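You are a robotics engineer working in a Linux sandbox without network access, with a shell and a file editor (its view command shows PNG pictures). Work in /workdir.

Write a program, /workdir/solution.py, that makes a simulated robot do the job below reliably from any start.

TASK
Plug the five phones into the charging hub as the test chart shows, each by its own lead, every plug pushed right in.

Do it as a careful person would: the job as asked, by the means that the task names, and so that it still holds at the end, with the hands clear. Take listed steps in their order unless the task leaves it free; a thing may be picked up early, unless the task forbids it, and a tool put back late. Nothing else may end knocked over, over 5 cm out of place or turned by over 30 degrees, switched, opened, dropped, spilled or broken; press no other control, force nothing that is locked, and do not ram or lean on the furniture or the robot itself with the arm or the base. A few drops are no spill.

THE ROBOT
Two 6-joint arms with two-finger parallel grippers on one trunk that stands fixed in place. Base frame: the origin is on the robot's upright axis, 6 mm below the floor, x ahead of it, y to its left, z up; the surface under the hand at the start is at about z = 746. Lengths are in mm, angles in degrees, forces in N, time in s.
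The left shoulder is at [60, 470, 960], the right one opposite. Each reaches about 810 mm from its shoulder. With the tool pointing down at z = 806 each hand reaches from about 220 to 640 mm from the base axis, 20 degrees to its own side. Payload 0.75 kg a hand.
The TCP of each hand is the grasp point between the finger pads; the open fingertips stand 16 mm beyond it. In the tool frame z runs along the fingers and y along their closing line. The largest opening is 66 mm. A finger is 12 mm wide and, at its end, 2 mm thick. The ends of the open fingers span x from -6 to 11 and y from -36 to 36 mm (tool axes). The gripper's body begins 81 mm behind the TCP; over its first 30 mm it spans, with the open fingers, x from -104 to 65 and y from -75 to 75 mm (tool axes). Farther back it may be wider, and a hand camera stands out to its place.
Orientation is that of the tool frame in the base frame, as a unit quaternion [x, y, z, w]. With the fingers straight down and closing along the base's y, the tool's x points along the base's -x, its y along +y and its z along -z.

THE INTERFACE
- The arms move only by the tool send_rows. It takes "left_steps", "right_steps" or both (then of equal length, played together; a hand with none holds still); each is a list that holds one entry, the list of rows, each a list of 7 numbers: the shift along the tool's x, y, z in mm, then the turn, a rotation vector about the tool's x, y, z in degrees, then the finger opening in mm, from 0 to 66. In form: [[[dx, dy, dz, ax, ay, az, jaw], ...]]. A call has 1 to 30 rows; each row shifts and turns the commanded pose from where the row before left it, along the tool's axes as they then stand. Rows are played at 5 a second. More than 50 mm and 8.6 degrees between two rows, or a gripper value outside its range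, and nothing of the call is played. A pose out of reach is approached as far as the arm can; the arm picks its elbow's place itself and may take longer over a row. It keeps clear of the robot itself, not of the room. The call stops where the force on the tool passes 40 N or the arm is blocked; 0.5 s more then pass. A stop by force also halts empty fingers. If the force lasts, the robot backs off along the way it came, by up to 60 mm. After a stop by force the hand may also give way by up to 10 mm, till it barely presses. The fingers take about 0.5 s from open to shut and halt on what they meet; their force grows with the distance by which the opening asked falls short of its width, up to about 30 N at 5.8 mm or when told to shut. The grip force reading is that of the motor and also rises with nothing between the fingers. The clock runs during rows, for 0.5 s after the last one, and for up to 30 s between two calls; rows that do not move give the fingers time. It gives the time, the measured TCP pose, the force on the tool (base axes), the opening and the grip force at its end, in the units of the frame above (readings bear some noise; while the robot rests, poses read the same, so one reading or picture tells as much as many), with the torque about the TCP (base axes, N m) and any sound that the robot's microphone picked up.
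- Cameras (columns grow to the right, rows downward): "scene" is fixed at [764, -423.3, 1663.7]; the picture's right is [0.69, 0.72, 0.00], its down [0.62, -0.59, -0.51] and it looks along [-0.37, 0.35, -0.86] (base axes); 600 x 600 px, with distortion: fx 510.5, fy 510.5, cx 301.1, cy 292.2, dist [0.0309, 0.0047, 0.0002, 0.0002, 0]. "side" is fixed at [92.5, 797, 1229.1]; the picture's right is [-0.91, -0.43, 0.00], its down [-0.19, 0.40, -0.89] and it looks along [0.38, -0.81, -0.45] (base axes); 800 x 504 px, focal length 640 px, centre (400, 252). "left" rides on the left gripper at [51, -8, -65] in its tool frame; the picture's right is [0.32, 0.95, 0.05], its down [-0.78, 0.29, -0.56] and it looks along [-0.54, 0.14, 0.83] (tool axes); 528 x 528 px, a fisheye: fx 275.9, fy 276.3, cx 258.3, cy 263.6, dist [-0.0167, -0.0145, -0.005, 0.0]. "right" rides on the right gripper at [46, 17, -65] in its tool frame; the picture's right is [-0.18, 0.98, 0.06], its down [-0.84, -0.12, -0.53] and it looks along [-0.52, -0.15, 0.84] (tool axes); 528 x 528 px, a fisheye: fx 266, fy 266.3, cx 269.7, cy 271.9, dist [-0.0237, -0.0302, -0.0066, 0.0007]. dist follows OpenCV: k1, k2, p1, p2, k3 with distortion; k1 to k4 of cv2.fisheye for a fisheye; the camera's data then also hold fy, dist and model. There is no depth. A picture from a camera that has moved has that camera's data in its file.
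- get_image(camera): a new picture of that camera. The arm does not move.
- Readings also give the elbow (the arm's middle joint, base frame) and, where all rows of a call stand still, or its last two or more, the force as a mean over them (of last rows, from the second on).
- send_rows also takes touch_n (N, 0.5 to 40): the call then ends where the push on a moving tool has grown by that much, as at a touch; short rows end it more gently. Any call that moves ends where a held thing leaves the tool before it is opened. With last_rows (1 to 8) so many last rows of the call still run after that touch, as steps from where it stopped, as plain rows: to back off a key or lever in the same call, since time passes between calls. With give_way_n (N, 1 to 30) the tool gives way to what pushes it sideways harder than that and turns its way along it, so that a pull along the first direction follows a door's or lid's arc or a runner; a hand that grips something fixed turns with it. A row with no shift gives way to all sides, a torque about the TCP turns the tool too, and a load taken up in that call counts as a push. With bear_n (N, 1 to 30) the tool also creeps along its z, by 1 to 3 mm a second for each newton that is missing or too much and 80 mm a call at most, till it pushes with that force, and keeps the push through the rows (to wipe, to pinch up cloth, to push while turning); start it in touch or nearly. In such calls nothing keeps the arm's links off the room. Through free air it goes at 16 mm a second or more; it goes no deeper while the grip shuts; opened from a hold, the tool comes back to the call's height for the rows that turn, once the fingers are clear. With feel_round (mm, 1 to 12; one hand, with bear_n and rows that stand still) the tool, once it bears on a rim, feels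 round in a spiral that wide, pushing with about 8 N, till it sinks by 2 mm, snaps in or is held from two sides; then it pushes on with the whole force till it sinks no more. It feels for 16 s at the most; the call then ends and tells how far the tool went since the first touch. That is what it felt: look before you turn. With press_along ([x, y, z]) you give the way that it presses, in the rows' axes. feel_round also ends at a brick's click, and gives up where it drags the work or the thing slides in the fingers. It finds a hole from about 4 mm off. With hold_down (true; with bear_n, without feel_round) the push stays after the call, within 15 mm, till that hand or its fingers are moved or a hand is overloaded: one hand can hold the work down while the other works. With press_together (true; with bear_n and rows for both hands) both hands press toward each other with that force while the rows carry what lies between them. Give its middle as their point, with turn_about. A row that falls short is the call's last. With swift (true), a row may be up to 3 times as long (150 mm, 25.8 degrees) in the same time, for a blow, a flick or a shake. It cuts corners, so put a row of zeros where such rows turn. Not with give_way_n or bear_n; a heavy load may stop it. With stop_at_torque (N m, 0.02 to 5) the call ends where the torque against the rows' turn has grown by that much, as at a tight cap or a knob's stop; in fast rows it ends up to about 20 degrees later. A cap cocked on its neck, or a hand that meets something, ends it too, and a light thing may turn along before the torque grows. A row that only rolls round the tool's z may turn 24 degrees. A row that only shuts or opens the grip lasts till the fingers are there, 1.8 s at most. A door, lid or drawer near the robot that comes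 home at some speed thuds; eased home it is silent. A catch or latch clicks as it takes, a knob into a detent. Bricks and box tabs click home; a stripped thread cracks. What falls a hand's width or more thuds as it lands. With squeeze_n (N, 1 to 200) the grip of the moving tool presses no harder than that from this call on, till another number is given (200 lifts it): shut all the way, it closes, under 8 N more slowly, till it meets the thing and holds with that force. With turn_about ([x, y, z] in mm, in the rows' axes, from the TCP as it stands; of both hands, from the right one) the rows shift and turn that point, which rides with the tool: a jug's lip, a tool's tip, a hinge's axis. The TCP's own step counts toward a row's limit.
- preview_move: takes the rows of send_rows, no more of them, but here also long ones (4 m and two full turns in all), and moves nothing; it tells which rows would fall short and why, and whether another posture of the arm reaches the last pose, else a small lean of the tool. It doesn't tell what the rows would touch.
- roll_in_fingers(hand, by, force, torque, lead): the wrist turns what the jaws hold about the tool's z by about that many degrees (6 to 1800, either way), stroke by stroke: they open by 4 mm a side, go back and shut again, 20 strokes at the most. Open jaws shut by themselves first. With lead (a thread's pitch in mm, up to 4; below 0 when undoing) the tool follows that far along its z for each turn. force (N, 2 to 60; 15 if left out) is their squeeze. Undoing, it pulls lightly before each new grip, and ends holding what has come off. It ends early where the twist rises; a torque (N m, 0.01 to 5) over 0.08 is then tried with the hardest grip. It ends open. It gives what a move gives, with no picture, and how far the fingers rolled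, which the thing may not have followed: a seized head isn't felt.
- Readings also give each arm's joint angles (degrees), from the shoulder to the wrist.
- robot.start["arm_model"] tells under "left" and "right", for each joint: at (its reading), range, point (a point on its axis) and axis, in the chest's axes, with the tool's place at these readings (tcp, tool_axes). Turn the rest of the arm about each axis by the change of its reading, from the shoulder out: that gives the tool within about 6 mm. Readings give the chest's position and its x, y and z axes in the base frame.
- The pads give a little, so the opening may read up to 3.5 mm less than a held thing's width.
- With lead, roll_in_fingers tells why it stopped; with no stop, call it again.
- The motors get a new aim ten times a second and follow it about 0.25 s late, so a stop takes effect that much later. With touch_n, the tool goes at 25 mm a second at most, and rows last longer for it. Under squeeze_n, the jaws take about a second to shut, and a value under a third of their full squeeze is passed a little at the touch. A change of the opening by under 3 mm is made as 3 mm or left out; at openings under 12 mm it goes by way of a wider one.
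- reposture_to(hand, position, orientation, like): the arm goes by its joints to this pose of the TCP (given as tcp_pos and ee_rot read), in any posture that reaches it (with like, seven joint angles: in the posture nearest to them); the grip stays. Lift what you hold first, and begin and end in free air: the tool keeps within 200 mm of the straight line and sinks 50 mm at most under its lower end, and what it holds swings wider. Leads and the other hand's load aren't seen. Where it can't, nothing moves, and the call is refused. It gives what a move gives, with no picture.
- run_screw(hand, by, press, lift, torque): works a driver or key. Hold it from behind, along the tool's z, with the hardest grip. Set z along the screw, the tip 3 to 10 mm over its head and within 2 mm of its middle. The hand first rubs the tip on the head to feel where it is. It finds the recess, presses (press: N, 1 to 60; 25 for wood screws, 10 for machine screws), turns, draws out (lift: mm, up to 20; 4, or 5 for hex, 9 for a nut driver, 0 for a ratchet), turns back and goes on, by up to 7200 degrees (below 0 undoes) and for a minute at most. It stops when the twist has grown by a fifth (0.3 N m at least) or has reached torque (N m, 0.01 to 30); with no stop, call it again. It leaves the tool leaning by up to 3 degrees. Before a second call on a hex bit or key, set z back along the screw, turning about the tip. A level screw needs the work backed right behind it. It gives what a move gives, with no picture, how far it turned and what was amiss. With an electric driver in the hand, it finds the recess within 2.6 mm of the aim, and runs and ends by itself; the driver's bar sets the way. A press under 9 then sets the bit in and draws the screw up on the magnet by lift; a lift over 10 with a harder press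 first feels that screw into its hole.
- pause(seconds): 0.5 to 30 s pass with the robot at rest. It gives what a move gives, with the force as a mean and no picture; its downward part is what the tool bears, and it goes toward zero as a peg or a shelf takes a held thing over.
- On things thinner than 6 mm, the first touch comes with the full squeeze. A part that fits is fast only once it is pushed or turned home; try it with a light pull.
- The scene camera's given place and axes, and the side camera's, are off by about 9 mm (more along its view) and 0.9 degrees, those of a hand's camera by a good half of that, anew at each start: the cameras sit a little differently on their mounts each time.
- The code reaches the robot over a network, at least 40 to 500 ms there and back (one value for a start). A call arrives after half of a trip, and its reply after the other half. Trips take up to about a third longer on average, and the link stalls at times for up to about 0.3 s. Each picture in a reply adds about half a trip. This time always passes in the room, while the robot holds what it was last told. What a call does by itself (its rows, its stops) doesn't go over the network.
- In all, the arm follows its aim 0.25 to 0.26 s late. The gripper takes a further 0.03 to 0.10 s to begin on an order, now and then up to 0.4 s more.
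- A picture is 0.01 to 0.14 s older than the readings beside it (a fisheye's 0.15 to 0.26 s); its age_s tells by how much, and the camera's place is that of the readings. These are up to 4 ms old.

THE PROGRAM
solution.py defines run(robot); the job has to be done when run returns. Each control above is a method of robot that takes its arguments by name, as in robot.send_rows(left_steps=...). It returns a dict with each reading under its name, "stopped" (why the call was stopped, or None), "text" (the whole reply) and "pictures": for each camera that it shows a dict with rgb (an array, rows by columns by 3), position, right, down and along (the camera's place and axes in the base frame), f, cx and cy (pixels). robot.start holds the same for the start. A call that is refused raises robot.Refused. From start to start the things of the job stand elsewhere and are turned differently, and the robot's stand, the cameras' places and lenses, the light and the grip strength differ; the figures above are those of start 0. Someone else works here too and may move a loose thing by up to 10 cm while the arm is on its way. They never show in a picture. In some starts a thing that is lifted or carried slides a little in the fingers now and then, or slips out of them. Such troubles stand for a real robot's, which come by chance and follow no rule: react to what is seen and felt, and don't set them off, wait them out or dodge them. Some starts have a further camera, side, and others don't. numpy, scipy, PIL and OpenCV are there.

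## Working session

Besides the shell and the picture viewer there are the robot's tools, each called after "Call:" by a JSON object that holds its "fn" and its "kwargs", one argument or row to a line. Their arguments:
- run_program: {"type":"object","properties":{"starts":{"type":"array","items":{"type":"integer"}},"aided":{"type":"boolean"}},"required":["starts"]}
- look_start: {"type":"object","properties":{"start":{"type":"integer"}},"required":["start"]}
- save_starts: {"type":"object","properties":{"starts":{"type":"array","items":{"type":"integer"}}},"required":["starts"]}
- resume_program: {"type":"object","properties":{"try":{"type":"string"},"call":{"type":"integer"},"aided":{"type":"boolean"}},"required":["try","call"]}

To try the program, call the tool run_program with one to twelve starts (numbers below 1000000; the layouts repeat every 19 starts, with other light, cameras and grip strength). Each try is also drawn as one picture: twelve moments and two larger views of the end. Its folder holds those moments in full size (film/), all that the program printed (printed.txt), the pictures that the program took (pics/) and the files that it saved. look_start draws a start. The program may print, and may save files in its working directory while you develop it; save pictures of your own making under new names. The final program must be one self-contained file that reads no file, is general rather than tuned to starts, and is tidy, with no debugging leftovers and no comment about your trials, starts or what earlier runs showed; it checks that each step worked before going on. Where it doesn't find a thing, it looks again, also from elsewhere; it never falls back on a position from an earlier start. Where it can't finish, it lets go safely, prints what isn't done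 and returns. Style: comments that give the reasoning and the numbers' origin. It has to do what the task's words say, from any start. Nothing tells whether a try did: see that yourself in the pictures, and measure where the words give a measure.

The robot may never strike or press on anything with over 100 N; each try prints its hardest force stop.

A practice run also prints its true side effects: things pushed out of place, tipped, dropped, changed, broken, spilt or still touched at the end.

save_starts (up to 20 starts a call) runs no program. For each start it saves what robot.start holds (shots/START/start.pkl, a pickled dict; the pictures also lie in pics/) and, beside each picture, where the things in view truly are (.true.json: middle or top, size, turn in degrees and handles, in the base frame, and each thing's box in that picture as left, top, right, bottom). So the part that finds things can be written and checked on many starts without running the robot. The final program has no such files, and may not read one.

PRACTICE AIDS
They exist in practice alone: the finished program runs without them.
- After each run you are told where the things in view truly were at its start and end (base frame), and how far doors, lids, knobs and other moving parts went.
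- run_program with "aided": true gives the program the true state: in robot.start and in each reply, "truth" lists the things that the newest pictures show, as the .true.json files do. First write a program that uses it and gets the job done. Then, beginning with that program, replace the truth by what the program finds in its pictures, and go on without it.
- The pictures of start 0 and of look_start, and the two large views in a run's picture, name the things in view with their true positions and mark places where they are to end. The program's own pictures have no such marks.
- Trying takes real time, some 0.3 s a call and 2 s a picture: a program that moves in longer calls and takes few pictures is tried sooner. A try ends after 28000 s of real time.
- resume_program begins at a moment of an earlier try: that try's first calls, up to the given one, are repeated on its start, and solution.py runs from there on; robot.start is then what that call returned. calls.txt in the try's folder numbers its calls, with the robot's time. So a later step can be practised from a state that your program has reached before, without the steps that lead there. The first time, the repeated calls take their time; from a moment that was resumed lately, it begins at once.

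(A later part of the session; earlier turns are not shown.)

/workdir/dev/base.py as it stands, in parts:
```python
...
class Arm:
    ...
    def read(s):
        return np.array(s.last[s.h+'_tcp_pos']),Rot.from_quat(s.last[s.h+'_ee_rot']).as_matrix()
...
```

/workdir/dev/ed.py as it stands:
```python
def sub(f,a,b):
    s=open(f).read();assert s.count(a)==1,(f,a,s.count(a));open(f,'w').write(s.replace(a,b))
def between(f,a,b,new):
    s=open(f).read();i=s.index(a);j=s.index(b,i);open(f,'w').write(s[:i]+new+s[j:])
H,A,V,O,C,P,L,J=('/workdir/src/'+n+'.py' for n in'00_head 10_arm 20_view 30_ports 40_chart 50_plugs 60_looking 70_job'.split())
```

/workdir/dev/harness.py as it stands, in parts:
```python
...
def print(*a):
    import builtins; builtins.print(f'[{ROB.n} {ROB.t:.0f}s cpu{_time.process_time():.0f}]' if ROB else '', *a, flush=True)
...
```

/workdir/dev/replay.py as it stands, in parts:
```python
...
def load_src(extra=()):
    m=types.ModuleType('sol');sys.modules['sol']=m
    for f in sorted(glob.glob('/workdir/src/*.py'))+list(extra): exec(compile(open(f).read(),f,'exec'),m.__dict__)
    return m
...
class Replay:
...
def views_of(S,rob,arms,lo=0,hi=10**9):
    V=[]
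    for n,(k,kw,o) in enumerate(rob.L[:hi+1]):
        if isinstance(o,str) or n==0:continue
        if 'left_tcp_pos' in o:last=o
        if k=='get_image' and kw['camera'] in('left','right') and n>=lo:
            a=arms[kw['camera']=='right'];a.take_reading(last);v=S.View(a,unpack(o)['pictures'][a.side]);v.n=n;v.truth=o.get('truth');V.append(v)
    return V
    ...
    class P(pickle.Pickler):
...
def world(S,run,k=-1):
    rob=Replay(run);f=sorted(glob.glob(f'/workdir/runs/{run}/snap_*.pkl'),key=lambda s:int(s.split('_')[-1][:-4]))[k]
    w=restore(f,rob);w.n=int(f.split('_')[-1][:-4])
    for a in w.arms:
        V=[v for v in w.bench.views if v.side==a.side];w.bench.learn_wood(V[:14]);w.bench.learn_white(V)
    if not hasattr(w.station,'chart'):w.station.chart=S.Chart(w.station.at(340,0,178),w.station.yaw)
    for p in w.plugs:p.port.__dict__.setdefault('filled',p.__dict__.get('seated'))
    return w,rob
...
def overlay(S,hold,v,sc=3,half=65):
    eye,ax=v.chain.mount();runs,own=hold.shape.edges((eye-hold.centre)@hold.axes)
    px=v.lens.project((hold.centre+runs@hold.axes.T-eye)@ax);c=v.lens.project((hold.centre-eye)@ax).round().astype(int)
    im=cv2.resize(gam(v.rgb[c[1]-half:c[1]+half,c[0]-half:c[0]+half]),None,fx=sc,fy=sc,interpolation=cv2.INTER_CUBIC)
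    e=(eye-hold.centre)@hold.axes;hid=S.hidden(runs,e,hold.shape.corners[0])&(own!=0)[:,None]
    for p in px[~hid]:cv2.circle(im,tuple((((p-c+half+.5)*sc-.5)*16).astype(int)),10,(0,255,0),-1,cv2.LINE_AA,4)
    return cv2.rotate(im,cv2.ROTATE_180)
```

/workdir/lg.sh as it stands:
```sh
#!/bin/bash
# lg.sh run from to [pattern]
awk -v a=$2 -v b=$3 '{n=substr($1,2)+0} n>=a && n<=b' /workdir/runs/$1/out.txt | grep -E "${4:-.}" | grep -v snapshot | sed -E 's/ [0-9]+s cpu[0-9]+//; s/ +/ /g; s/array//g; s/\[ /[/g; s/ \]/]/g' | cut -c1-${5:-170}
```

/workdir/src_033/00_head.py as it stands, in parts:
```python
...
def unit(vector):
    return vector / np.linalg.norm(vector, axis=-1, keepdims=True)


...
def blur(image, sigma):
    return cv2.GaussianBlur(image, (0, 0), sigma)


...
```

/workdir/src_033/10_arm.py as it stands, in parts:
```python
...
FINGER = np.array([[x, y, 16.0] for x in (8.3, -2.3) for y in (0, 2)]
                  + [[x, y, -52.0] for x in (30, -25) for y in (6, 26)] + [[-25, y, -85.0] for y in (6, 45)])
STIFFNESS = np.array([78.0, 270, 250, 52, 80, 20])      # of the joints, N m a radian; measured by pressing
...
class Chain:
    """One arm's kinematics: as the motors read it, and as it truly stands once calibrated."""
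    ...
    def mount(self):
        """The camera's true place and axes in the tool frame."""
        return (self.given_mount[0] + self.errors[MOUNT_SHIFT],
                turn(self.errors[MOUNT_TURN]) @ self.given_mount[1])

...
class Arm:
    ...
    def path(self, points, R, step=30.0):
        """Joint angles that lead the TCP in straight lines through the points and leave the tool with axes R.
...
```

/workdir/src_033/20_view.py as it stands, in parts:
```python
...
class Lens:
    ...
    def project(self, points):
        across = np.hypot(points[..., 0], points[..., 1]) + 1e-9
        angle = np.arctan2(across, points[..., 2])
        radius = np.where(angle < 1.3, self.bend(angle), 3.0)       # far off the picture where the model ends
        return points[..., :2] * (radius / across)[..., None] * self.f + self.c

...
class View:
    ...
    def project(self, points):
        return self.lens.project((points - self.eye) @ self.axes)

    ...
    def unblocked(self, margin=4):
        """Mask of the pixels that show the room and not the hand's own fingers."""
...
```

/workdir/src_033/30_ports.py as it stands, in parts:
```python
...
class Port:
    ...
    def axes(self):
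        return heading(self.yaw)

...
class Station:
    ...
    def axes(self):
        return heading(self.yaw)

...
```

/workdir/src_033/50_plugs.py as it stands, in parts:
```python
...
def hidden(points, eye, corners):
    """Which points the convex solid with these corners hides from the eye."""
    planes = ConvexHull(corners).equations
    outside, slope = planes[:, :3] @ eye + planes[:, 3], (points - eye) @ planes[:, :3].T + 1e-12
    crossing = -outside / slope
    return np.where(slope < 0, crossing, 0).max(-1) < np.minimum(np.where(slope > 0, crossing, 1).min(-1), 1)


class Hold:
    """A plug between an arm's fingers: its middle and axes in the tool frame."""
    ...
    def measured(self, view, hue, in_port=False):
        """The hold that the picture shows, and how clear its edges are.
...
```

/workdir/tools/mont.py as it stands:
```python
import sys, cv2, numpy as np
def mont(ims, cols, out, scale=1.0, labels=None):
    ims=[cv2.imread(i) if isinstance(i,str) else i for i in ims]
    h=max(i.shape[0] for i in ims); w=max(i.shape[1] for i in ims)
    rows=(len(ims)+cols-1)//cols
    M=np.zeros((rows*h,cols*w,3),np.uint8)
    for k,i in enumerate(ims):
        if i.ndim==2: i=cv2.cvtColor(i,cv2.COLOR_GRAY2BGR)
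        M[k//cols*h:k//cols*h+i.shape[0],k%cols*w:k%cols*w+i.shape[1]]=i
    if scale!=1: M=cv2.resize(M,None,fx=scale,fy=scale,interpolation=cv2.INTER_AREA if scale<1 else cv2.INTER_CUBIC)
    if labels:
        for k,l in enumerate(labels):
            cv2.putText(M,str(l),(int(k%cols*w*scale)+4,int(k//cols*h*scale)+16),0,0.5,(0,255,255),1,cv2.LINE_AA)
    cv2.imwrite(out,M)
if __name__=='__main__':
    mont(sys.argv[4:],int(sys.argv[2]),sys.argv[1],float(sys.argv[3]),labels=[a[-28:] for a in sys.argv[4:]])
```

View /workdir/v/a.png

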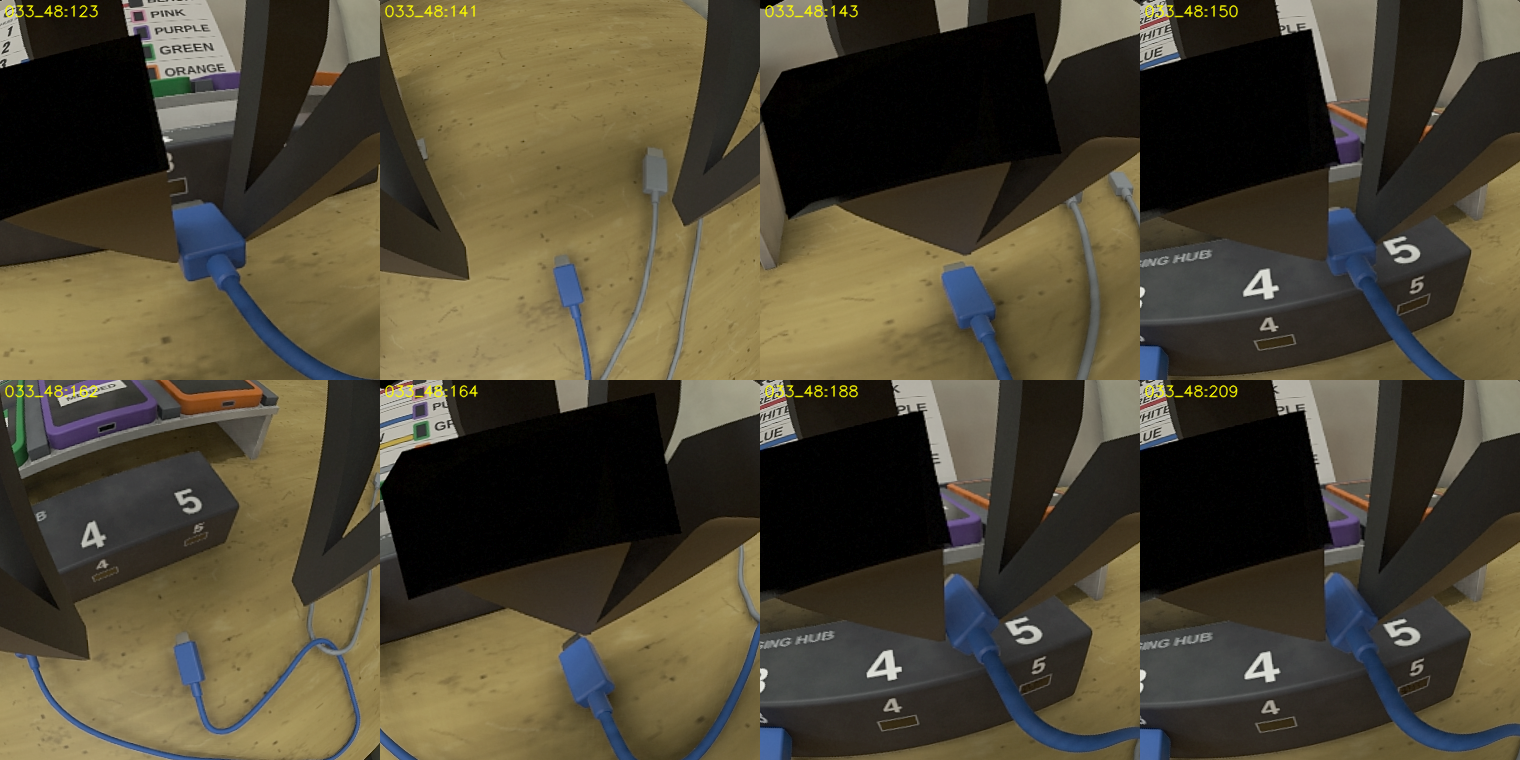

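```bash
cd /workdir/dev && cat > t51.py <<'EOT'
from replay import *
S=load_src()
seen={}
for d in sorted(glob.glob('/workdir/runs/*/log.pkl')):
    n=int(d.split('start')[1].split('/')[0].split('_')[0])
    if n in seen: continue
    try: st=pickle.load(open(d,'rb'))[2]; c=[S.Chain(st,s) for s in('left','right')]
    except Exception as e: continue
    seen[n]=[x.given_mount[0] for x in c]
for d in glob.glob('/workdir/shots/*/start.pkl'):
    n=int(d.split('/')[-2]); st=pickle.load(open(d,'rb')); seen.setdefault(n,[S.Chain(st,s).given_mount[0] for s in('left','right')])
A=np.array([[n,k,*m] for n,v in seen.items() for k,m in enumerate(v)])
print(len(A),np.percentile(A[:,2:],[0,5,25,50,75,95,100],axis=0))
print(A[np.argsort(-abs(A[:,3]))[:16]].round())
EOT
python3 t51.py; cat t42.py; python3 t42.py 2>&1 | tail -30; ./../lg.sh 033_start48 340 900 "=====|fit|Trying|NOTE|shut" 150 | head -90
```

```text
112 [[ 42.31 -20.94 -69.21]
 [ 43.61 -19.75 -68.19]
 [ 47.81 -14.45 -67.06]
 [ 49.43   0.08 -65.47]
 [ 52.46  14.32 -63.82]
 [ 54.65  19.08 -62.93]
 [ 57.52  20.18 -62.2 ]]
[[ 54.   0.  53. -21. -68.]
 [ 32.   0.  51. -21. -65.]
 [ 30.   0.  48. -20. -65.]
 [ 52.   0.  51. -20. -66.]
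 [ 28.   1.  51.  20. -63.]
 [ 51.   0.  48. -20. -67.]
 [ 50.   1.  51.  20. -64.]
 [ 18.   1.  49.  20. -66.]
 [ 53.   0.  50. -20. -67.]
 [ 31.   1.  49.  20. -64.]
 [  4.   0.  43. -20. -64.]
 [ 17.   0.  52. -19. -65.]
 [ 22.   1.  55.  19. -68.]
 [ 49.   0.  52. -19. -64.]
 [ 34.   1.  52.  19. -68.]
 [ 26.   0.  49. -19. -63.]]
# grip width against what followed
from replay import *
import re
S=load_src();R=[]
for d in sorted(sum((glob.glob('/workdir/runs/'+a+'_start*') for a in sys.argv[1:]),[])):
    run=os.path.basename(d);T=open(d+'/out.txt').read().split('\n')
    w=restore(sorted(glob.glob(d+'/snap_*'))[0]);W={s.kind:s.width for s in w.shapes};row=[]
    for i,l in enumerate(T):
        if '===== the' in l:kind=l.split('the ')[1].split()[0]
        m=re.search(r'shut \[(.*?)\] ([\d.]+)',l)
        if m:
            nx=next((x for x in T[i+1:] if re.search('fit |put down|Trying|haul',x)),'')
            if ' fit ' not in nx:continue
            f=np.array(re.findall(r'\[([^\]]*)\]',nx)[-1].split(),float);dw=float(m[2])-W[kind]
            row.append([dw,*np.array(m[1].split(),float),*f,int(l[1:].split()[0]),kind=='wide'])
    row=np.array(row)
    for k in(0,1):
        r=row[row[:,-1]==k];med=np.median(r[:,0]);R.append(med)
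        for x in r:
            if abs(x[0]-med)>.15 or abs(x[5])>6:print(run,int(x[7]),'wide'*k or 'slim','dw %.2f'%(x[0]-med),'off',x[1:4],'rpy',x[4:7].round())
print(np.array(R).reshape(-1,2).T)
[]
[352] ===== the wide yellow plug
[363] shut [0.13 -0.01 0.47] 15.5
[366] fit [4.35, 4.4, 4.36, 4.4] [1.13 0.58 -0.26] [-2.41 -1.68 -0.1]
[384] ===== the slim white plug
[393] shut [1.54 0.7 0.79] 11.2
[396] fit [3.85, 3.85, 3.67, 3.85] [1. 0.05 1.14] [-1.71 -2.01 -0.31]
[403] NOTE missed the slim white plug [-0.91 0.] [0.27 -2.89 -2.05]
[406] fit [3.21, 3.42, 3.44, 3.42] [0.52 0.06 0.43] [-1.15 -5.1 -0.78]
[413] NOTE missed the slim white plug [-0.91 0.9] [1.38 -2.84 -0.94]
[416] fit [3.35, 3.11, 3.11, 3.12] [-0.07 0.1 0.21] [1.28 1.85 0.31]
[431] ===== the wide white plug
[438] Trying again: the left hand has no clear way to [499. 241. 779.].
[438] ===== the wide white plug
[443] Trying again: the left hand has no clear way to [497. 240. 779.].
[443] ===== the wide white plug
[448] Trying again: the left hand has no clear way to [497. 241. 779.].
[448] ===== the wide white plug
[457] NOTE haul the wide white plug [496.54 240.85 742.98] [415.74 187.63 742.98] 30 [365.77 329.62 754.98] left
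[462] shut [0.59 -2.56 -0.23] 3.2
[476] shut [-0. -1.5 0.51] 15.5
[479] fit [4.09, 4.2, 4.32, 4.21] [-0.15 0.35 0.38] [-0.79 -1.75 0.28]
[491] ===== the wide grey plug
[503] shut [-0.43 3.38 0.74] 15.5
[506] fit [3.85, 3.84, 3.82, 3.86] [-0.13 -0.05 0.57] [-0.46 -5.46 -0.22]
[513] NOTE missed the wide grey plug [-1.35 0.] [1.28 -0.37 -1.42]
[516] fit [3.28, 3.28, 3.54, 3.54] [0.14 0.01 0.19] [0.02 -1.86 1.46]
[529] ===== the slim grey plug
[540] shut [-0.14 3.49 0.52] 11.2
[543] fit [-10.0, -10.0, -10.0, -10.0] [0. 0. 0.] [-0.01 -0. 0.]
[543] Trying again: the slim grey plug cannot be made out between the fingers.
[545] NOTE put down the slim grey plug [480. -210. 742.98] -25 0 1.0
[550] ===== the slim grey plug
[559] shut [0.22 1.37 -0.15] 11.2
[562] fit [-10.0, -10.0, -10.0, -10.0] [0. 0. 0.] [-0.01 -0. 0.]
[562] Trying again: the slim grey plug cannot be made out between the fingers.
[564] NOTE put down the slim grey plug [480. -210. 742.98] -25 0 1.0
[569] ===== the slim grey plug
[578] shut [0.34 1.2 -0.23] 11.2
[581] fit [-10.0, -10.0, -10.0, -10.0] [0. 0. 0.] [-0.01 -0. 0.]
[597] ===== the slim red plug
[608] shut [1.06 -0.19 0.4] 11.2
[611] fit [3.01, 3.08, 3.08, 3.08] [-0.39 0.32 0.65] [1.25 -0.03 1.74]
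[618] NOTE missed the slim red plug [-0.73 0.] [1.61 -2.29 -1.94]
[621] fit [3.08, 3.04, 3.12, 2.96] [-0.33 0.08 0.32] [1.87 -0.23 1.08]
[628] NOTE missed the slim red plug [-0.73 0.9] [1.34 -2.71 -0.64]
[631] fit [3.17, 3.2, 3.22, 3.13] [-0.21 0.03 0.22] [0.53 0.15 0.88]
[638] NOTE missed the slim red plug [-0.73 -0.9] [1.37 -3.27 -2.02]
[641] fit [3.36, 3.23, 3.23, 3.23] [-1.22 -0.22 0.72] [2.67 0.88 -0.31]
[655] ===== the wide red plug
[666] shut [0.75 -1.76 0.3] 15.5
[669] fit [3.13, 3.17, 3.17, 3.15] [0.37 0.21 0.08] [2.2 -0.38 0.78]
[687] ===== the slim blue plug
[704] shut [-0.38 2.47 0.03] 5.8
[707] NOTE put down the slim blue plug [360. 30. 742.98] 50 -40 0.97
[722] shut [0.69 0.85 -0.07] 5.8
[725] NOTE put down the slim blue plug [360. 90. 742.98] 50 40 1.0
[740] shut [0.99 -0.57 0.03] 5.8
[743] NOTE put down the slim blue plug [330. 120. 742.98] 50 40 1.0
[759] shut [1.61 0.11 0.01] 5.8
[762] NOTE put down the slim blue plug [330. 90. 742.98] 50 -40 1.0
[768] Trying again: the right arm was stopped (out of reach).
[769] ===== the slim blue plug
[779] shut [1.26 1.47 0.5] 5.8
[782] NOTE put down the slim blue plug [330. 60. 742.98] 50 -40 1.0
[788] Trying again: the right arm was stopped (out of reach).
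[789] ===== check
[792] fit [3.96, 3.96, 3.96, 3.96] [0.9 0.39 1.19] [-2.9 -0.47 -0.6]
[794] fit [4.18, 4.18, 4.18, 4.18] [0.16 0.49 0.98] [-3.85 1.04 -0.99]
[796] fit [4.77, 4.76, 4.77, 4.77] [-0.39 0.78 1.49] [-2.9 -2.23 -1.64]
[799] fit [3.58, 3.58, 3.58, 3.58] [0.38 -0.52 0.4] [0.69 1.68 -1.13]
[801] fit [4.3, 4.42, 4.42, 4.42] [-0.31 -0.48 1.03] [0.25 -1.83 -0.12]
[803] fit [4.79, 4.79, 4.79, 4.79] [0.02 0.21 0.64] [-0.5 1.25 0.17]
[805] fit [3.39, 3.39, 3.39, 3.38] [0.91 0.7 0.74] [-2.71 -1.56 -2.24]
[807] fit [2.91, 2.91, 2.91, 2.91] [-0.03 0.18 -0.02] [-0.05 1.96 -0.16]
[809] fit [4.8, 4.8, 4.8, 4.8] [0.03 0.18 0.77] [2.4 0.16 -0.74]
```

```bash
cd /workdir/dev && cat > t52.py <<'EOT'
from replay import *
S=load_src()
def fits(run):
    class U(pickle.Unpickler):
        def persistent_load(s,i):return None
    f=open(f'/workdir/runs/{run}/fits.pkl','rb');out=[]
    while True:
        try: out.append(U(f).load())
        except EOFError: return out
if __name__=='__main__':
  ims=[];lab=[]
  for run,ns in (('033_start48',(150,543,396)),('033_start54',None),('033_start50',None),('033_start52',None),('033_start51',None),('029_start31',None)):
    w,rob=world(S,run)
    F=[f for f in fits(run) if f['by']=='insert' and f['shape'].kind=='slim']
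    arm=max(w.arms,key=lambda a:abs(a.chain.mount()[0][1]))
    F=[f for f in F if f['n'] in ns] if ns else [f for f in F if f['side']==arm.side][:1]
    for f in F:
        v=views_of(S,rob,w.arms,f['n'],f['n'])[0];eye,ax=v.chain.mount()
        h=S.Hold(None,f['shape'],f['centre'],f['axes'])
        bf=lambda P:np.any([S.hidden(h.centre+P@h.axes.T,eye,(S.FINGER+[0,v.width/2,0])*[1,s,1]) for s in(1,-1)],0)
        print(run,f['n'],eye,v.chain.given_mount[0],(~bf(h.shape.top)).sum(),len(h.shape.top))
        m=v.unblocked(0);e=cv2.morphologyEx(m,cv2.MORPH_GRADIENT,np.ones((2,2)));v.rgb=v.rgb.copy();v.rgb[e>0]=(255,0,0)
        ims.append(overlay(S,h,v,3,65));lab.append(f"{run}:{f['n']}")
  mont(ims,4,'/workdir/v/a.png',1,lab)
EOT
python3 t52.py
```

```text
033_start48 150 [ 34.06  17.22 -58.66] [ 48.47  16.3  -68.34] 2 55
033_start48 396 [ 51.92 -21.75 -72.45] [ 47.27 -16.89 -67.46] 42 55
033_start48 543 [ 34.06  17.22 -58.66] [ 48.47  16.3  -68.34] 2 55
033_start54 275 [ 59.82 -20.05 -73.88] [ 53.23 -20.94 -67.61] 51 55
033_start50 144 [ 53.5   24.63 -73.44] [ 50.64  20.03 -64.49] 30 55
033_start52 121 [ 45.68 -16.46 -63.61] [ 50.56 -20.35 -65.96] 49 55
033_start51 132 [ 52.66 -19.24 -66.62] [ 47.86 -20.14 -66.98] 50 55
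029_start31 141 [ 49.57  18.26 -62.72] [ 49.3   19.77 -63.99] 47 55
```

View /workdir/v/a.png

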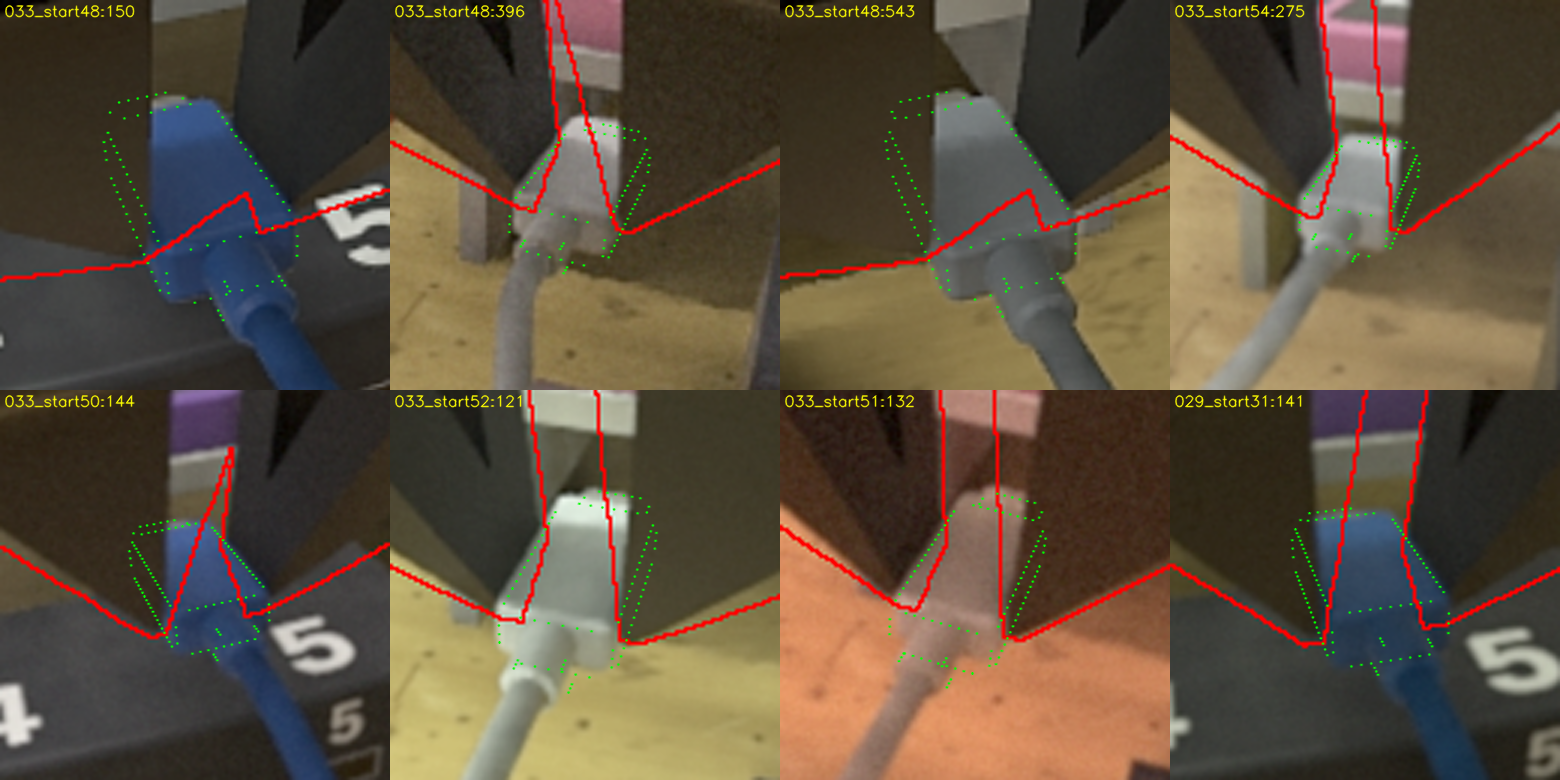

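```bash
cd /workdir/dev && cat > t53.py <<'EOT'
from t52 import *
D=[]
for d in sorted(glob.glob('/workdir/runs/033_*')+glob.glob('/workdir/runs/029_*')):
    run=os.path.basename(d)
    if not glob.glob(d+'/snap_*'):continue
    w,rob=world(S,run);F=[f for f in fits(run) if f['by']=='insert'];V={v.n:v for v in views_of(S,rob,w.arms,100,330)}
    for f in F:
        if f['n'] in V:
            v=V[f['n']];g=np.log(S.blur(v.rgb.astype(np.float32),1.0)+20);gx,gy=cv2.Scharr(g,-1,1,0)/32,cv2.Scharr(g,-1,0,1)/32
            D.append((run,v.lens,*v.chain.mount(),v.width,gx,gy))
pickle.dump(D,open('/tmp/D53.pkl','wb'))
def sc(a,b,near,d,t=np.linspace(.1,.6,25)):
    run,lens,eye,ax,wd,gx,gy=d;s=np.sign(eye[1])*near
    P=(a+t[:,None]*(b-a)+[0,wd/2,0])*[1,s,1];px=lens.project((P-eye)@ax).astype(np.float32)[None];al=S.unit(np.gradient(px[0],axis=0))
    return np.sqrt(np.linalg.norm(cv2.remap(gx,px,None,1)[0]*al[:,1:]-cv2.remap(gy,px,None,1)[0]*al[:,:1],axis=1)).mean()
Xs=np.arange(14,42,2.);Ys=np.arange(2,14,1.)
for y0 in(0,.5):
  M=np.array([[np.mean([sc(np.array([8.3,y0,16]),np.array([X,Y,-52]),1,d) for d in D]) for Y in Ys] for X in Xs]);print(Ys);print(np.c_[Xs,(M*100).round()])
print(np.array([[*d[2]] for d in D]).min(0),np.array([[*d[2]] for d in D]).max(0))
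EOT
python3 t53.py
```

```text
[ 2.  3.  4.  5.  6.  7.  8.  9. 10. 11. 12. 13.]
[[14. 26. 29. 33. 36. 37. 37. 35. 30. 23. 18. 15. 13.]
 [16. 26. 28. 31. 35. 37. 39. 37. 29. 22. 17. 15. 13.]
 [18. 26. 28. 30. 33. 37. 41. 38. 28. 21. 17. 15. 13.]
 [20. 26. 28. 29. 33. 37. 42. 39. 28. 21. 17. 15. 13.]
 [22. 26. 27. 29. 32. 38. 42. 38. 28. 21. 17. 15. 14.]
 [24. 25. 27. 29. 33. 38. 41. 36. 28. 21. 18. 15. 14.]
 [26. 25. 27. 29. 33. 37. 39. 34. 27. 22. 18. 16. 14.]
 [28. 25. 27. 30. 33. 36. 37. 33. 27. 22. 19. 17. 15.]
 [30. 25. 28. 30. 32. 35. 35. 32. 27. 22. 19. 17. 16.]
 [32. 26. 28. 30. 32. 33. 33. 31. 27. 22. 19. 17. 16.]
 [34. 26. 28. 30. 31. 32. 32. 30. 27. 23. 20. 19. 19.]
 [36. 27. 28. 30. 31. 31. 31. 30. 28. 25. 23. 23. 24.]
 [38. 26. 28. 29. 30. 31. 31. 31. 30. 28. 28. 29. 30.]
 [40. 25. 28. 29. 30. 30. 31. 32. 31. 32. 31. 32. 32.]]
[ 2.  3.  4.  5.  6.  7.  8.  9. 10. 11. 12. 13.]
[[14. 29. 32. 35. 36. 36. 34. 29. 22. 16. 13. 12. 11.]
 [16. 29. 31. 34. 36. 37. 36. 29. 20. 15. 13. 12. 11.]
 [18. 29. 31. 33. 36. 39. 38. 29. 19. 15. 13. 12. 11.]
 [20. 29. 30. 32. 35. 39. 39. 28. 19. 15. 13. 12. 11.]
 [22. 28. 30. 32. 35. 40. 38. 28. 19. 15. 13. 12. 11.]
 [24. 28. 30. 32. 36. 39. 36. 28. 20. 16. 14. 12. 12.]
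 [26. 28. 30. 33. 35. 38. 34. 27. 21. 17. 14. 13. 12.]
 [28. 28. 30. 33. 34. 36. 33. 27. 21. 17. 16. 14. 13.]
 [30. 29. 31. 32. 34. 34. 32. 27. 22. 18. 16. 15. 15.]
 [32. 29. 30. 32. 33. 32. 30. 27. 22. 18. 16. 16. 16.]
 [34. 28. 30. 32. 32. 31. 30. 27. 23. 20. 18. 19. 20.]
 [36. 29. 31. 32. 32. 31. 30. 28. 26. 24. 23. 25. 27.]
 [38. 29. 30. 31. 32. 32. 31. 30. 29. 29. 29. 31. 32.]
 [40. 28. 30. 31. 31. 32. 32. 32. 32. 32. 32. 33. 32.]]
[ 34.06 -20.05 -76.25] [ 59.82  24.63 -54.97]
```

```bash
cd /workdir/dev && cat > t54.py <<'EOT'
from t52 import *
D=pickle.load(open('/tmp/D53.pkl','rb'))
def sc(a,b,near,d,t=np.linspace(.1,.6,25)):
    run,lens,eye,ax,wd,gx,gy=d;s=np.sign(eye[1])*near
    P=(a+t[:,None]*(b-a)+[0,wd/2,0])*[1,s,1];px=lens.project((P-eye)@ax).astype(np.float32)[None];al=S.unit(np.gradient(px[0],axis=0))
    return np.sqrt(np.linalg.norm(cv2.remap(gx,px,None,1)[0]*al[:,1:]-cv2.remap(gy,px,None,1)[0]*al[:,:1],axis=1)).mean()
def best(a,Xs,Ys,nears):
  M=np.array([[np.mean([sc(np.array(a),np.array([X,Y,-52]),n,d) for d in D[::2] for n in nears]) for Y in Ys] for X in Xs]);i,j=np.unravel_index(M.argmax(),M.shape);print(a,Xs[i],Ys[j],M.max())
for y0 in (1,2,3): best([8.3,y0,16],np.arange(10,36,1.5),np.arange(18,46,1.5),(1,-1))
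best([-2.3,0,16],np.arange(-40,0,2.),np.arange(2,12,1.),(-1,))
best([8.3,0,16],np.arange(14,30,1.),np.arange(5,9,.5),(1,))
EOT
python3 t54.py
```

```text
[8.3, 1, 16] 22.0 31.5 0.39062428
[8.3, 2, 16] 22.0 30.0 0.3714893
[8.3, 3, 16] 20.5 31.5 0.3299683
[-2.3, 0, 16] -28.0 8.0 0.46185946
[8.3, 0, 16] 20.0 7.0 0.42164817
```

```bash
cd /workdir/dev && python3 - <<'EOT'
from ed import *
sub(A,"for x in (30, -25) for y in (6, 26)] + [[-25, y, -85.0] for y in (6, 45)])","for x in (22, -25) for y in (7, 30)] + [[-25, y, -85.0] for y in (7, 45)])")
EOT
cat > t55.py <<'EOT'
from t52 import *
ims=[];lab=[]
for run,ns in (('033_start48',(141,143,150,328)),('033_start50',(144,)),('033_start54',(275,)),('033_start52',(121,))):
    w,rob=world(S,run)
    V=views_of(S,rob,w.arms,100,400)
    for v in [v for v in V if v.n in ns]+([] if len(ns)>1 else [v for v in V if v.n<ns[0]][-2:]):
        m=v.unblocked(1);e=cv2.morphologyEx(m,cv2.MORPH_GRADIENT,np.ones((2,2)));im=gam(v.rgb).copy();im[e>0]=(0,0,255)
        ims.append(cv2.rotate(im,cv2.ROTATE_180));lab.append(f"{run}:{v.n}")
mont(ims[:12],4,'/workdir/v/a.png',.7,lab)
EOT
python3 t55.py
```

```text
(no output)
```

View /workdir/v/a.png

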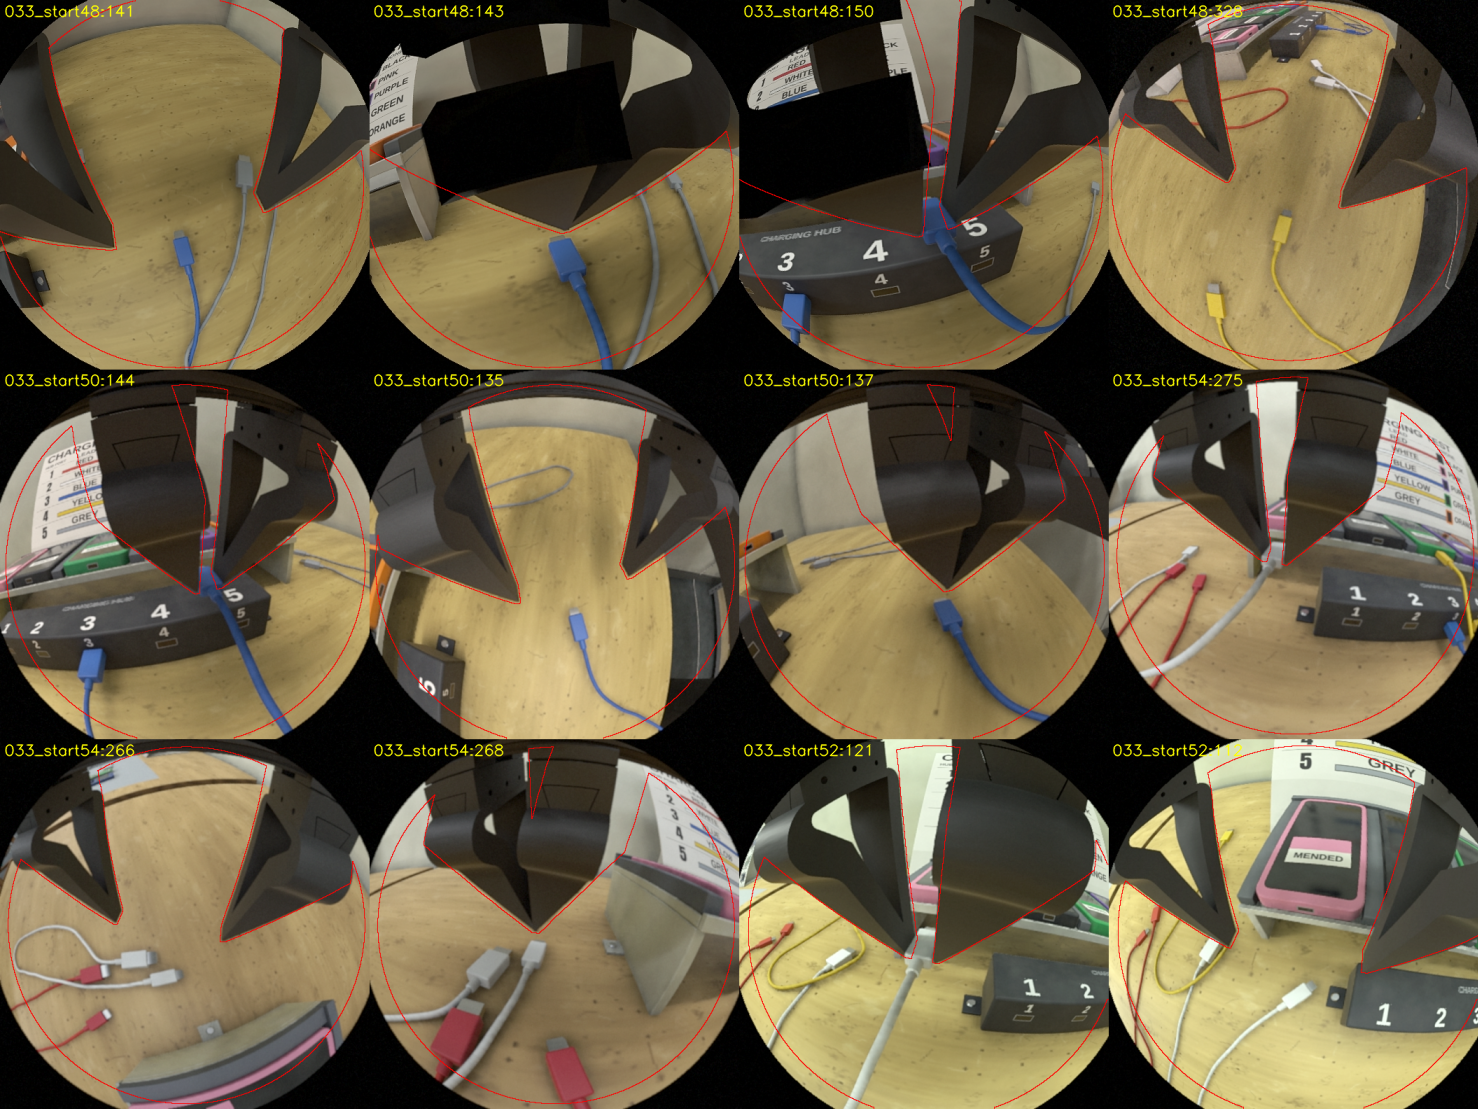

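```bash
cd /workdir/dev && nproc && cat > t56.py <<'EOT'
from t52 import *
from multiprocessing import Pool
S.print=lambda *a:None
def one(d):
    run=os.path.basename(d);R=[]
    if not glob.glob(d+'/snap_*'):return R
    w,rob=world(S,run);F=[f for f in fits(run) if f['by']=='insert'];V={v.n:v for v in views_of(S,rob,w.arms,100)}
    for f in F:
        v=V[f['n']];h,c=S.Hold(None,f['shape'],f['centre'],f['axes']).measured(v,*f['args'])
        o=S.Hold(None,f['shape'],*f['out'][:2])
        R.append((run,f['n'],f['shape'].kind,f['out'][2],c,(h.tip-o.tip)@o.axes,v.width-f['shape'].width))
    return R
R=sum(Pool().map(one,sorted(glob.glob('/workdir/runs/033_*')+glob.glob('/workdir/runs/029_*'))),[])
print(len(R),np.percentile([r[3:5] for r in R],[1,5,50],axis=0),np.percentile(np.abs([r[5] for r in R]),[50,90,99],axis=0))
for r in R:
    if min(r[3:5])<2.7 or abs(r[5][1:]).max()>.6:print(r)
dw=np.array([r[6] for r in R]);print(np.sort(dw)[:6],np.sort(dw)[-16:],np.percentile(dw,[5,50,95]))
EOT
python3 t56.py
```

```text
2
241 [[-10.     2.71]
 [  3.03   3.17]
 [  4.01   4.03]] [[0.11 0.02 0.04]
 [0.59 0.28 0.63]
 [1.33 0.58 2.44]]
('029_start31', 418, 'slim', np.float64(3.5145214954548085), np.float64(3.566990524973157), array([ 0.67, -0.11, -1.55]), np.float64(-1.0119836268061881))
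('029_start37', 325, 'slim', np.float64(3.5444985091057974), np.float64(3.6759772008261287), array([1.1 , 0.27, 1.7 ]), np.float64(-0.9139812170495425))
('029_start39', 183, 'slim', np.float64(3.497025965280202), np.float64(3.2747749845656036), array([0.11, 0.71, 0.04]), np.float64(-1.0008303471565227))
('029_start39', 260, 'slim', np.float64(3.4972245895900658), np.float64(3.4188310560591773), array([ 0.11,  0.56, -0.69]), np.float64(-1.0008303471565227))
('029_start42', 164, 'slim', np.float64(3.2955107970969437), np.float64(3.2297430305765262), array([-0.29, -0.31, -0.68]), np.float64(-0.8463673746791898))
('029_start42', 448, 'slim', np.float64(3.32113590295091), np.float64(3.4556186532641937), array([0.52, 0.22, 0.86]), np.float64(-0.8463673746791898))
('029_start43', 152, 'slim', np.float64(3.026942647186827), np.float64(3.264506818255871), array([-0.58, -0.23, -0.99]), np.float64(-0.97559713092366))
('033_start44', 130, 'slim', np.float64(3.77634540267525), np.float64(3.7383417515636115), array([-0.84, -0.14, -0.99]), np.float64(-0.9843966517468079))
('033_start46', 320, 'wide', np.float64(4.9889203525154855), np.float64(5.002690172870794), array([-0.23, -0.02, -0.7 ]), np.float64(-0.9012457559027993))
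('033_start48', 150, 'slim', np.float64(-10.000002556861306), np.float64(3.4425061998920063), array([0.17, 0.13, 1.09]), np.float64(-0.9206889382695262))
('033_start48', 188, 'slim', np.float64(-10.000002556861306), np.float64(2.7217913765377846), array([0.14, 0.06, 3.76]), np.float64(0.07931106173047375))
('033_start48', 209, 'slim', np.float64(-10.000002556861306), np.float64(2.453279211297218), array([ 1.16, -0.02,  4.05]), np.float64(0.07931106173047375))
('033_start48', 228, 'slim', np.float64(-10.000002556861306), np.float64(1.9501183256331607), array([-0.22, -0.35, -2.07]), np.float64(-6.320688938269526))
('033_start48', 406, 'slim', np.float64(3.437158445705266), np.float64(3.7533861916364524), array([-0.51,  0.22, -0.89]), np.float64(-0.9206889382695262))
('033_start48', 506, 'wide', np.float64(3.855070338132994), np.float64(3.9383663536096214), array([-0.57, -0.27, -2.16]), np.float64(-0.9257977929205268))
('033_start48', 516, 'wide', np.float64(3.5416208653913377), np.float64(3.6503819056057973), array([-0.64, -0.32, -2.62]), np.float64(-0.9257977929205268))
('033_start48', 543, 'slim', np.float64(-10.000002556861306), np.float64(3.467279430571116), array([ 0.13, -0.11,  0.82]), np.float64(-0.9206889382695262))
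('033_start48', 562, 'slim', np.float64(-10.000002556861306), np.float64(3.4112381700910506), array([-0.29,  0.01,  1.82]), np.float64(-0.9206889382695262))
('033_start48', 581, 'slim', np.float64(-10.000002556861306), np.float64(3.2309501698409404), array([ 1.02, -0.03,  0.54]), np.float64(-0.9206889382695262))
('033_start49', 256, 'slim', np.float64(4.2825244940912555), np.float64(4.059576888943317), array([-0.17,  0.6 , -0.63]), np.float64(-0.8085691586238415))
('033_start50', 393, 'wide', np.float64(4.012060791199133), np.float64(3.8722044840586247), array([-0.43, -0.06, -0.61]), np.float64(-0.9139746660115655))
('033_start51', 132, 'slim', np.float64(3.321113122203168), np.float64(3.3766507021979266), array([-0.87,  0.39, -0.68]), np.float64(-1.0252420469170005))
('033_start52', 816, 'slim', np.float64(3.983531285224512), np.float64(3.9290761697093215), array([-0.73, -0.06, -0.74]), np.float64(-0.8620972404748368))
('033_start53', 114, 'wide', np.float64(3.9954462810669336), np.float64(4.0729258810965305), array([-0.33, -0.18, -1.46]), np.float64(-1.0510324504832873))
('033_start53', 132, 'wide', np.float64(4.00817727965497), np.float64(4.030462136090032), array([-0.19, -0.23, -1.35]), np.float64(-1.0510324504832873))
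('033_start53', 162, 'slim', np.float64(3.2185089734262364), np.float64(3.0057995472673196), array([-1.65, -0.3 , -1.2 ]), np.float64(-1.0345848630946772))
('033_start53', 253, 'wide', np.float64(4.167835872220089), np.float64(4.292650805007368), array([-0.01, -0.26, -1.25]), np.float64(-1.0510324504832873))
('033_start53', 346, 'wide', np.float64(3.5564417468573315), np.float64(3.9330707526675157), array([ 0.82,  0.02, -1.59]), np.float64(-1.0510324504832873))
('033_start54', 327, 'slim', np.float64(2.640975912282947), np.float64(2.6978194225537093), array([ 1.46,  0.03, -0.29]), np.float64(-1.1060491990856427))
[-6.32 -1.21 -1.21 -1.21 -1.21 -1.18] [-0.83 -0.82 -0.81 -0.81 -0.81 -0.81 -0.81 -0.81 -0.81 -0.81 -0.81 -0.81 -0.81 -0.81  0.08  0.08] [-1.13 -0.96 -0.81]
```

```bash
cd /workdir/dev && cat > t57.py <<'EOT'
# in-hand fit against where the nose went in
from t52 import *
import re
from multiprocessing import Pool
S.print=lambda *a:None
def gather(d):
    run=os.path.basename(d);R=[]
    if not glob.glob(d+'/snap_*') or not os.path.exists(d+'/fits.pkl'):return R
    w,rob=world(S,run);F=[f for f in fits(run) if f['by']=='insert'];V={v.n:v for v in views_of(S,rob,w.arms,90)}
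    T=open(d+'/out.txt').read().split('\n')
    for f in F:
        i=next(i for i,l in enumerate(T) if l.startswith(f"[{f['n']} ") and ' fit ' in l);P=[];ok=False
        for l in T[i+1:]:
            if re.search('fit |=====|Trying|missed',l):break
            m=re.search(r'push (\d+) \[(.*?)\]',l)
            if m:P.append([int(m[1]),*map(float,m[2].split())])
            ok|='snap' in l
        v=V[f['n']];v.truth=None
        R.append(dict(f,run=run,view=v,P=np.array(P),ok=ok))
    return R
if __name__=='__main__':
    R=sum(Pool().map(gather,sorted(sum((glob.glob(f'/workdir/runs/{a}_*') for a in sys.argv[1:]),[]))),[])
    pickle.dump(R,open('/tmp/fits57.pkl','wb'));print(len(R),sum(r['ok'] for r in R))
EOT
python3 t57.py 026 029 033
cat > t58.py <<'EOT'
from t52 import *
from multiprocessing import Pool
S.print=lambda *a:None
R=pickle.load(open('/tmp/fits57.pkl','rb'))
def one(i):
    f=R[i];h,c=S.Hold(None,f['shape'],f['centre'],f['axes']).measured(f['view'],*f['args']);return h.centre,h.axes,c
def report(N):
    A=[];key=[]
    for f,n in zip(R,N):
        if not f['ok']:continue
        P=f['P'];k=np.argmax(P[:,1]>3.0);o=S.Hold(None,f['shape'],*f['out'][:2]);g=S.Hold(None,f['shape'],f['centre'],f['axes']);h=S.Hold(None,f['shape'],*n[:2])
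        A.append([P[k,2:]+((x.tip-o.tip)@o.axes)[1:] for x in(g,o,h)]);key.append(f['run']+f['side'])
    A=np.array(A);key=np.array(key);B=A.copy()
    for k in set(key):B[key==k]-=np.median(A[key==k],0)
    print('grasp,old,new mean',A.mean(0).ravel(),'std',A.std(0).ravel(),'within',B.std(0).ravel(),'z>1.3',(abs(A[...,1]-A[...,1].mean(0))>1.3).sum(0), 'clar',np.percentile([n[2] for n in N],[0,1,5,50]))
    return A
if __name__=='__main__':
    N=Pool().map(one,range(len(R)));pickle.dump(N,open('/tmp/N58.pkl','wb'));A=report(N)
    for s in(.3,.5,.7,1):print(s,(A[:,0]+s*(A[:,2]-A[:,0])).std(0))
EOT
time python3 t58.py
```

```text
317 284
grasp,old,new mean [-0.07 -0.49 -0.04 -0.13 -0.03 -0.23] std [0.46 0.9  0.46 0.46 0.48 0.53] within [0.26 0.85 0.27 0.41 0.26 0.46] z>1.3 [27  3  9] clar [1.95 2.7  3.11 4.03]
0.3 [0.45 0.72]
0.5 [0.46 0.63]
0.7 [0.46 0.56]
1 [0.48 0.53]
real	1m34.269s
user	2m58.759s
sys	0m6.493s
```

```bash
cd /workdir/dev && cat > t59.py <<'EOT'
from t58 import *
N=pickle.load(open('/tmp/N58.pkl','rb'));A=report(N);K=[i for i,f in enumerate(R) if f['ok']]
ims=[];lab=[]
for j in np.argsort(-abs(A[:,2,1]+.2))[:6]:
    f=R[K[j]];n=N[K[j]];print(f['run'],f['n'],A[j].ravel(),f['view'].chain.mount()[0])
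    for h,t in((f['out'],'old'),(n,'new')):
        ims.append(overlay(S,S.Hold(None,f['shape'],*h[:2]),f['view'],3,64));lab.append(f"{f['run'][:3]}_{f['run'][9:]}:{f['n']} {t}")
mont(ims,4,'/workdir/v/a.png',1,lab)
EOT
python3 t59.py
```

```text
grasp,old,new mean [-0.07 -0.49 -0.04 -0.13 -0.03 -0.23] std [0.46 0.9  0.46 0.46 0.48 0.53] within [0.26 0.85 0.27 0.41 0.26 0.46] z>1.3 [27  3  9] clar [1.95 2.7  3.11 4.03]
029_start37 325 [-0.58 -0.98 -0.4   0.36 -0.13  2.06] [ 56.06  15.66 -74.9 ]
029_start31 418 [-0.13 -2.19 -0.13 -0.72 -0.24 -2.27] [ 49.57  18.26 -62.72]
033_start46 466 [0.36 1.24 0.48 1.4  0.42 1.49] [ 51.43 -13.66 -68.78]
026_start31 459 [-0.23 -2.07 -0.23 -0.58 -0.35 -1.87] [ 49.73  18.33 -62.6 ]
033_start53 346 [ 0.16 -1.96  0.05 -0.16  0.07 -1.75] [ 40.05  23.26 -58.05]
033_start53 162 [ 0.49 -1.65  0.65 -0.53  0.35 -1.73] [ 40.05  23.26 -58.05]
```

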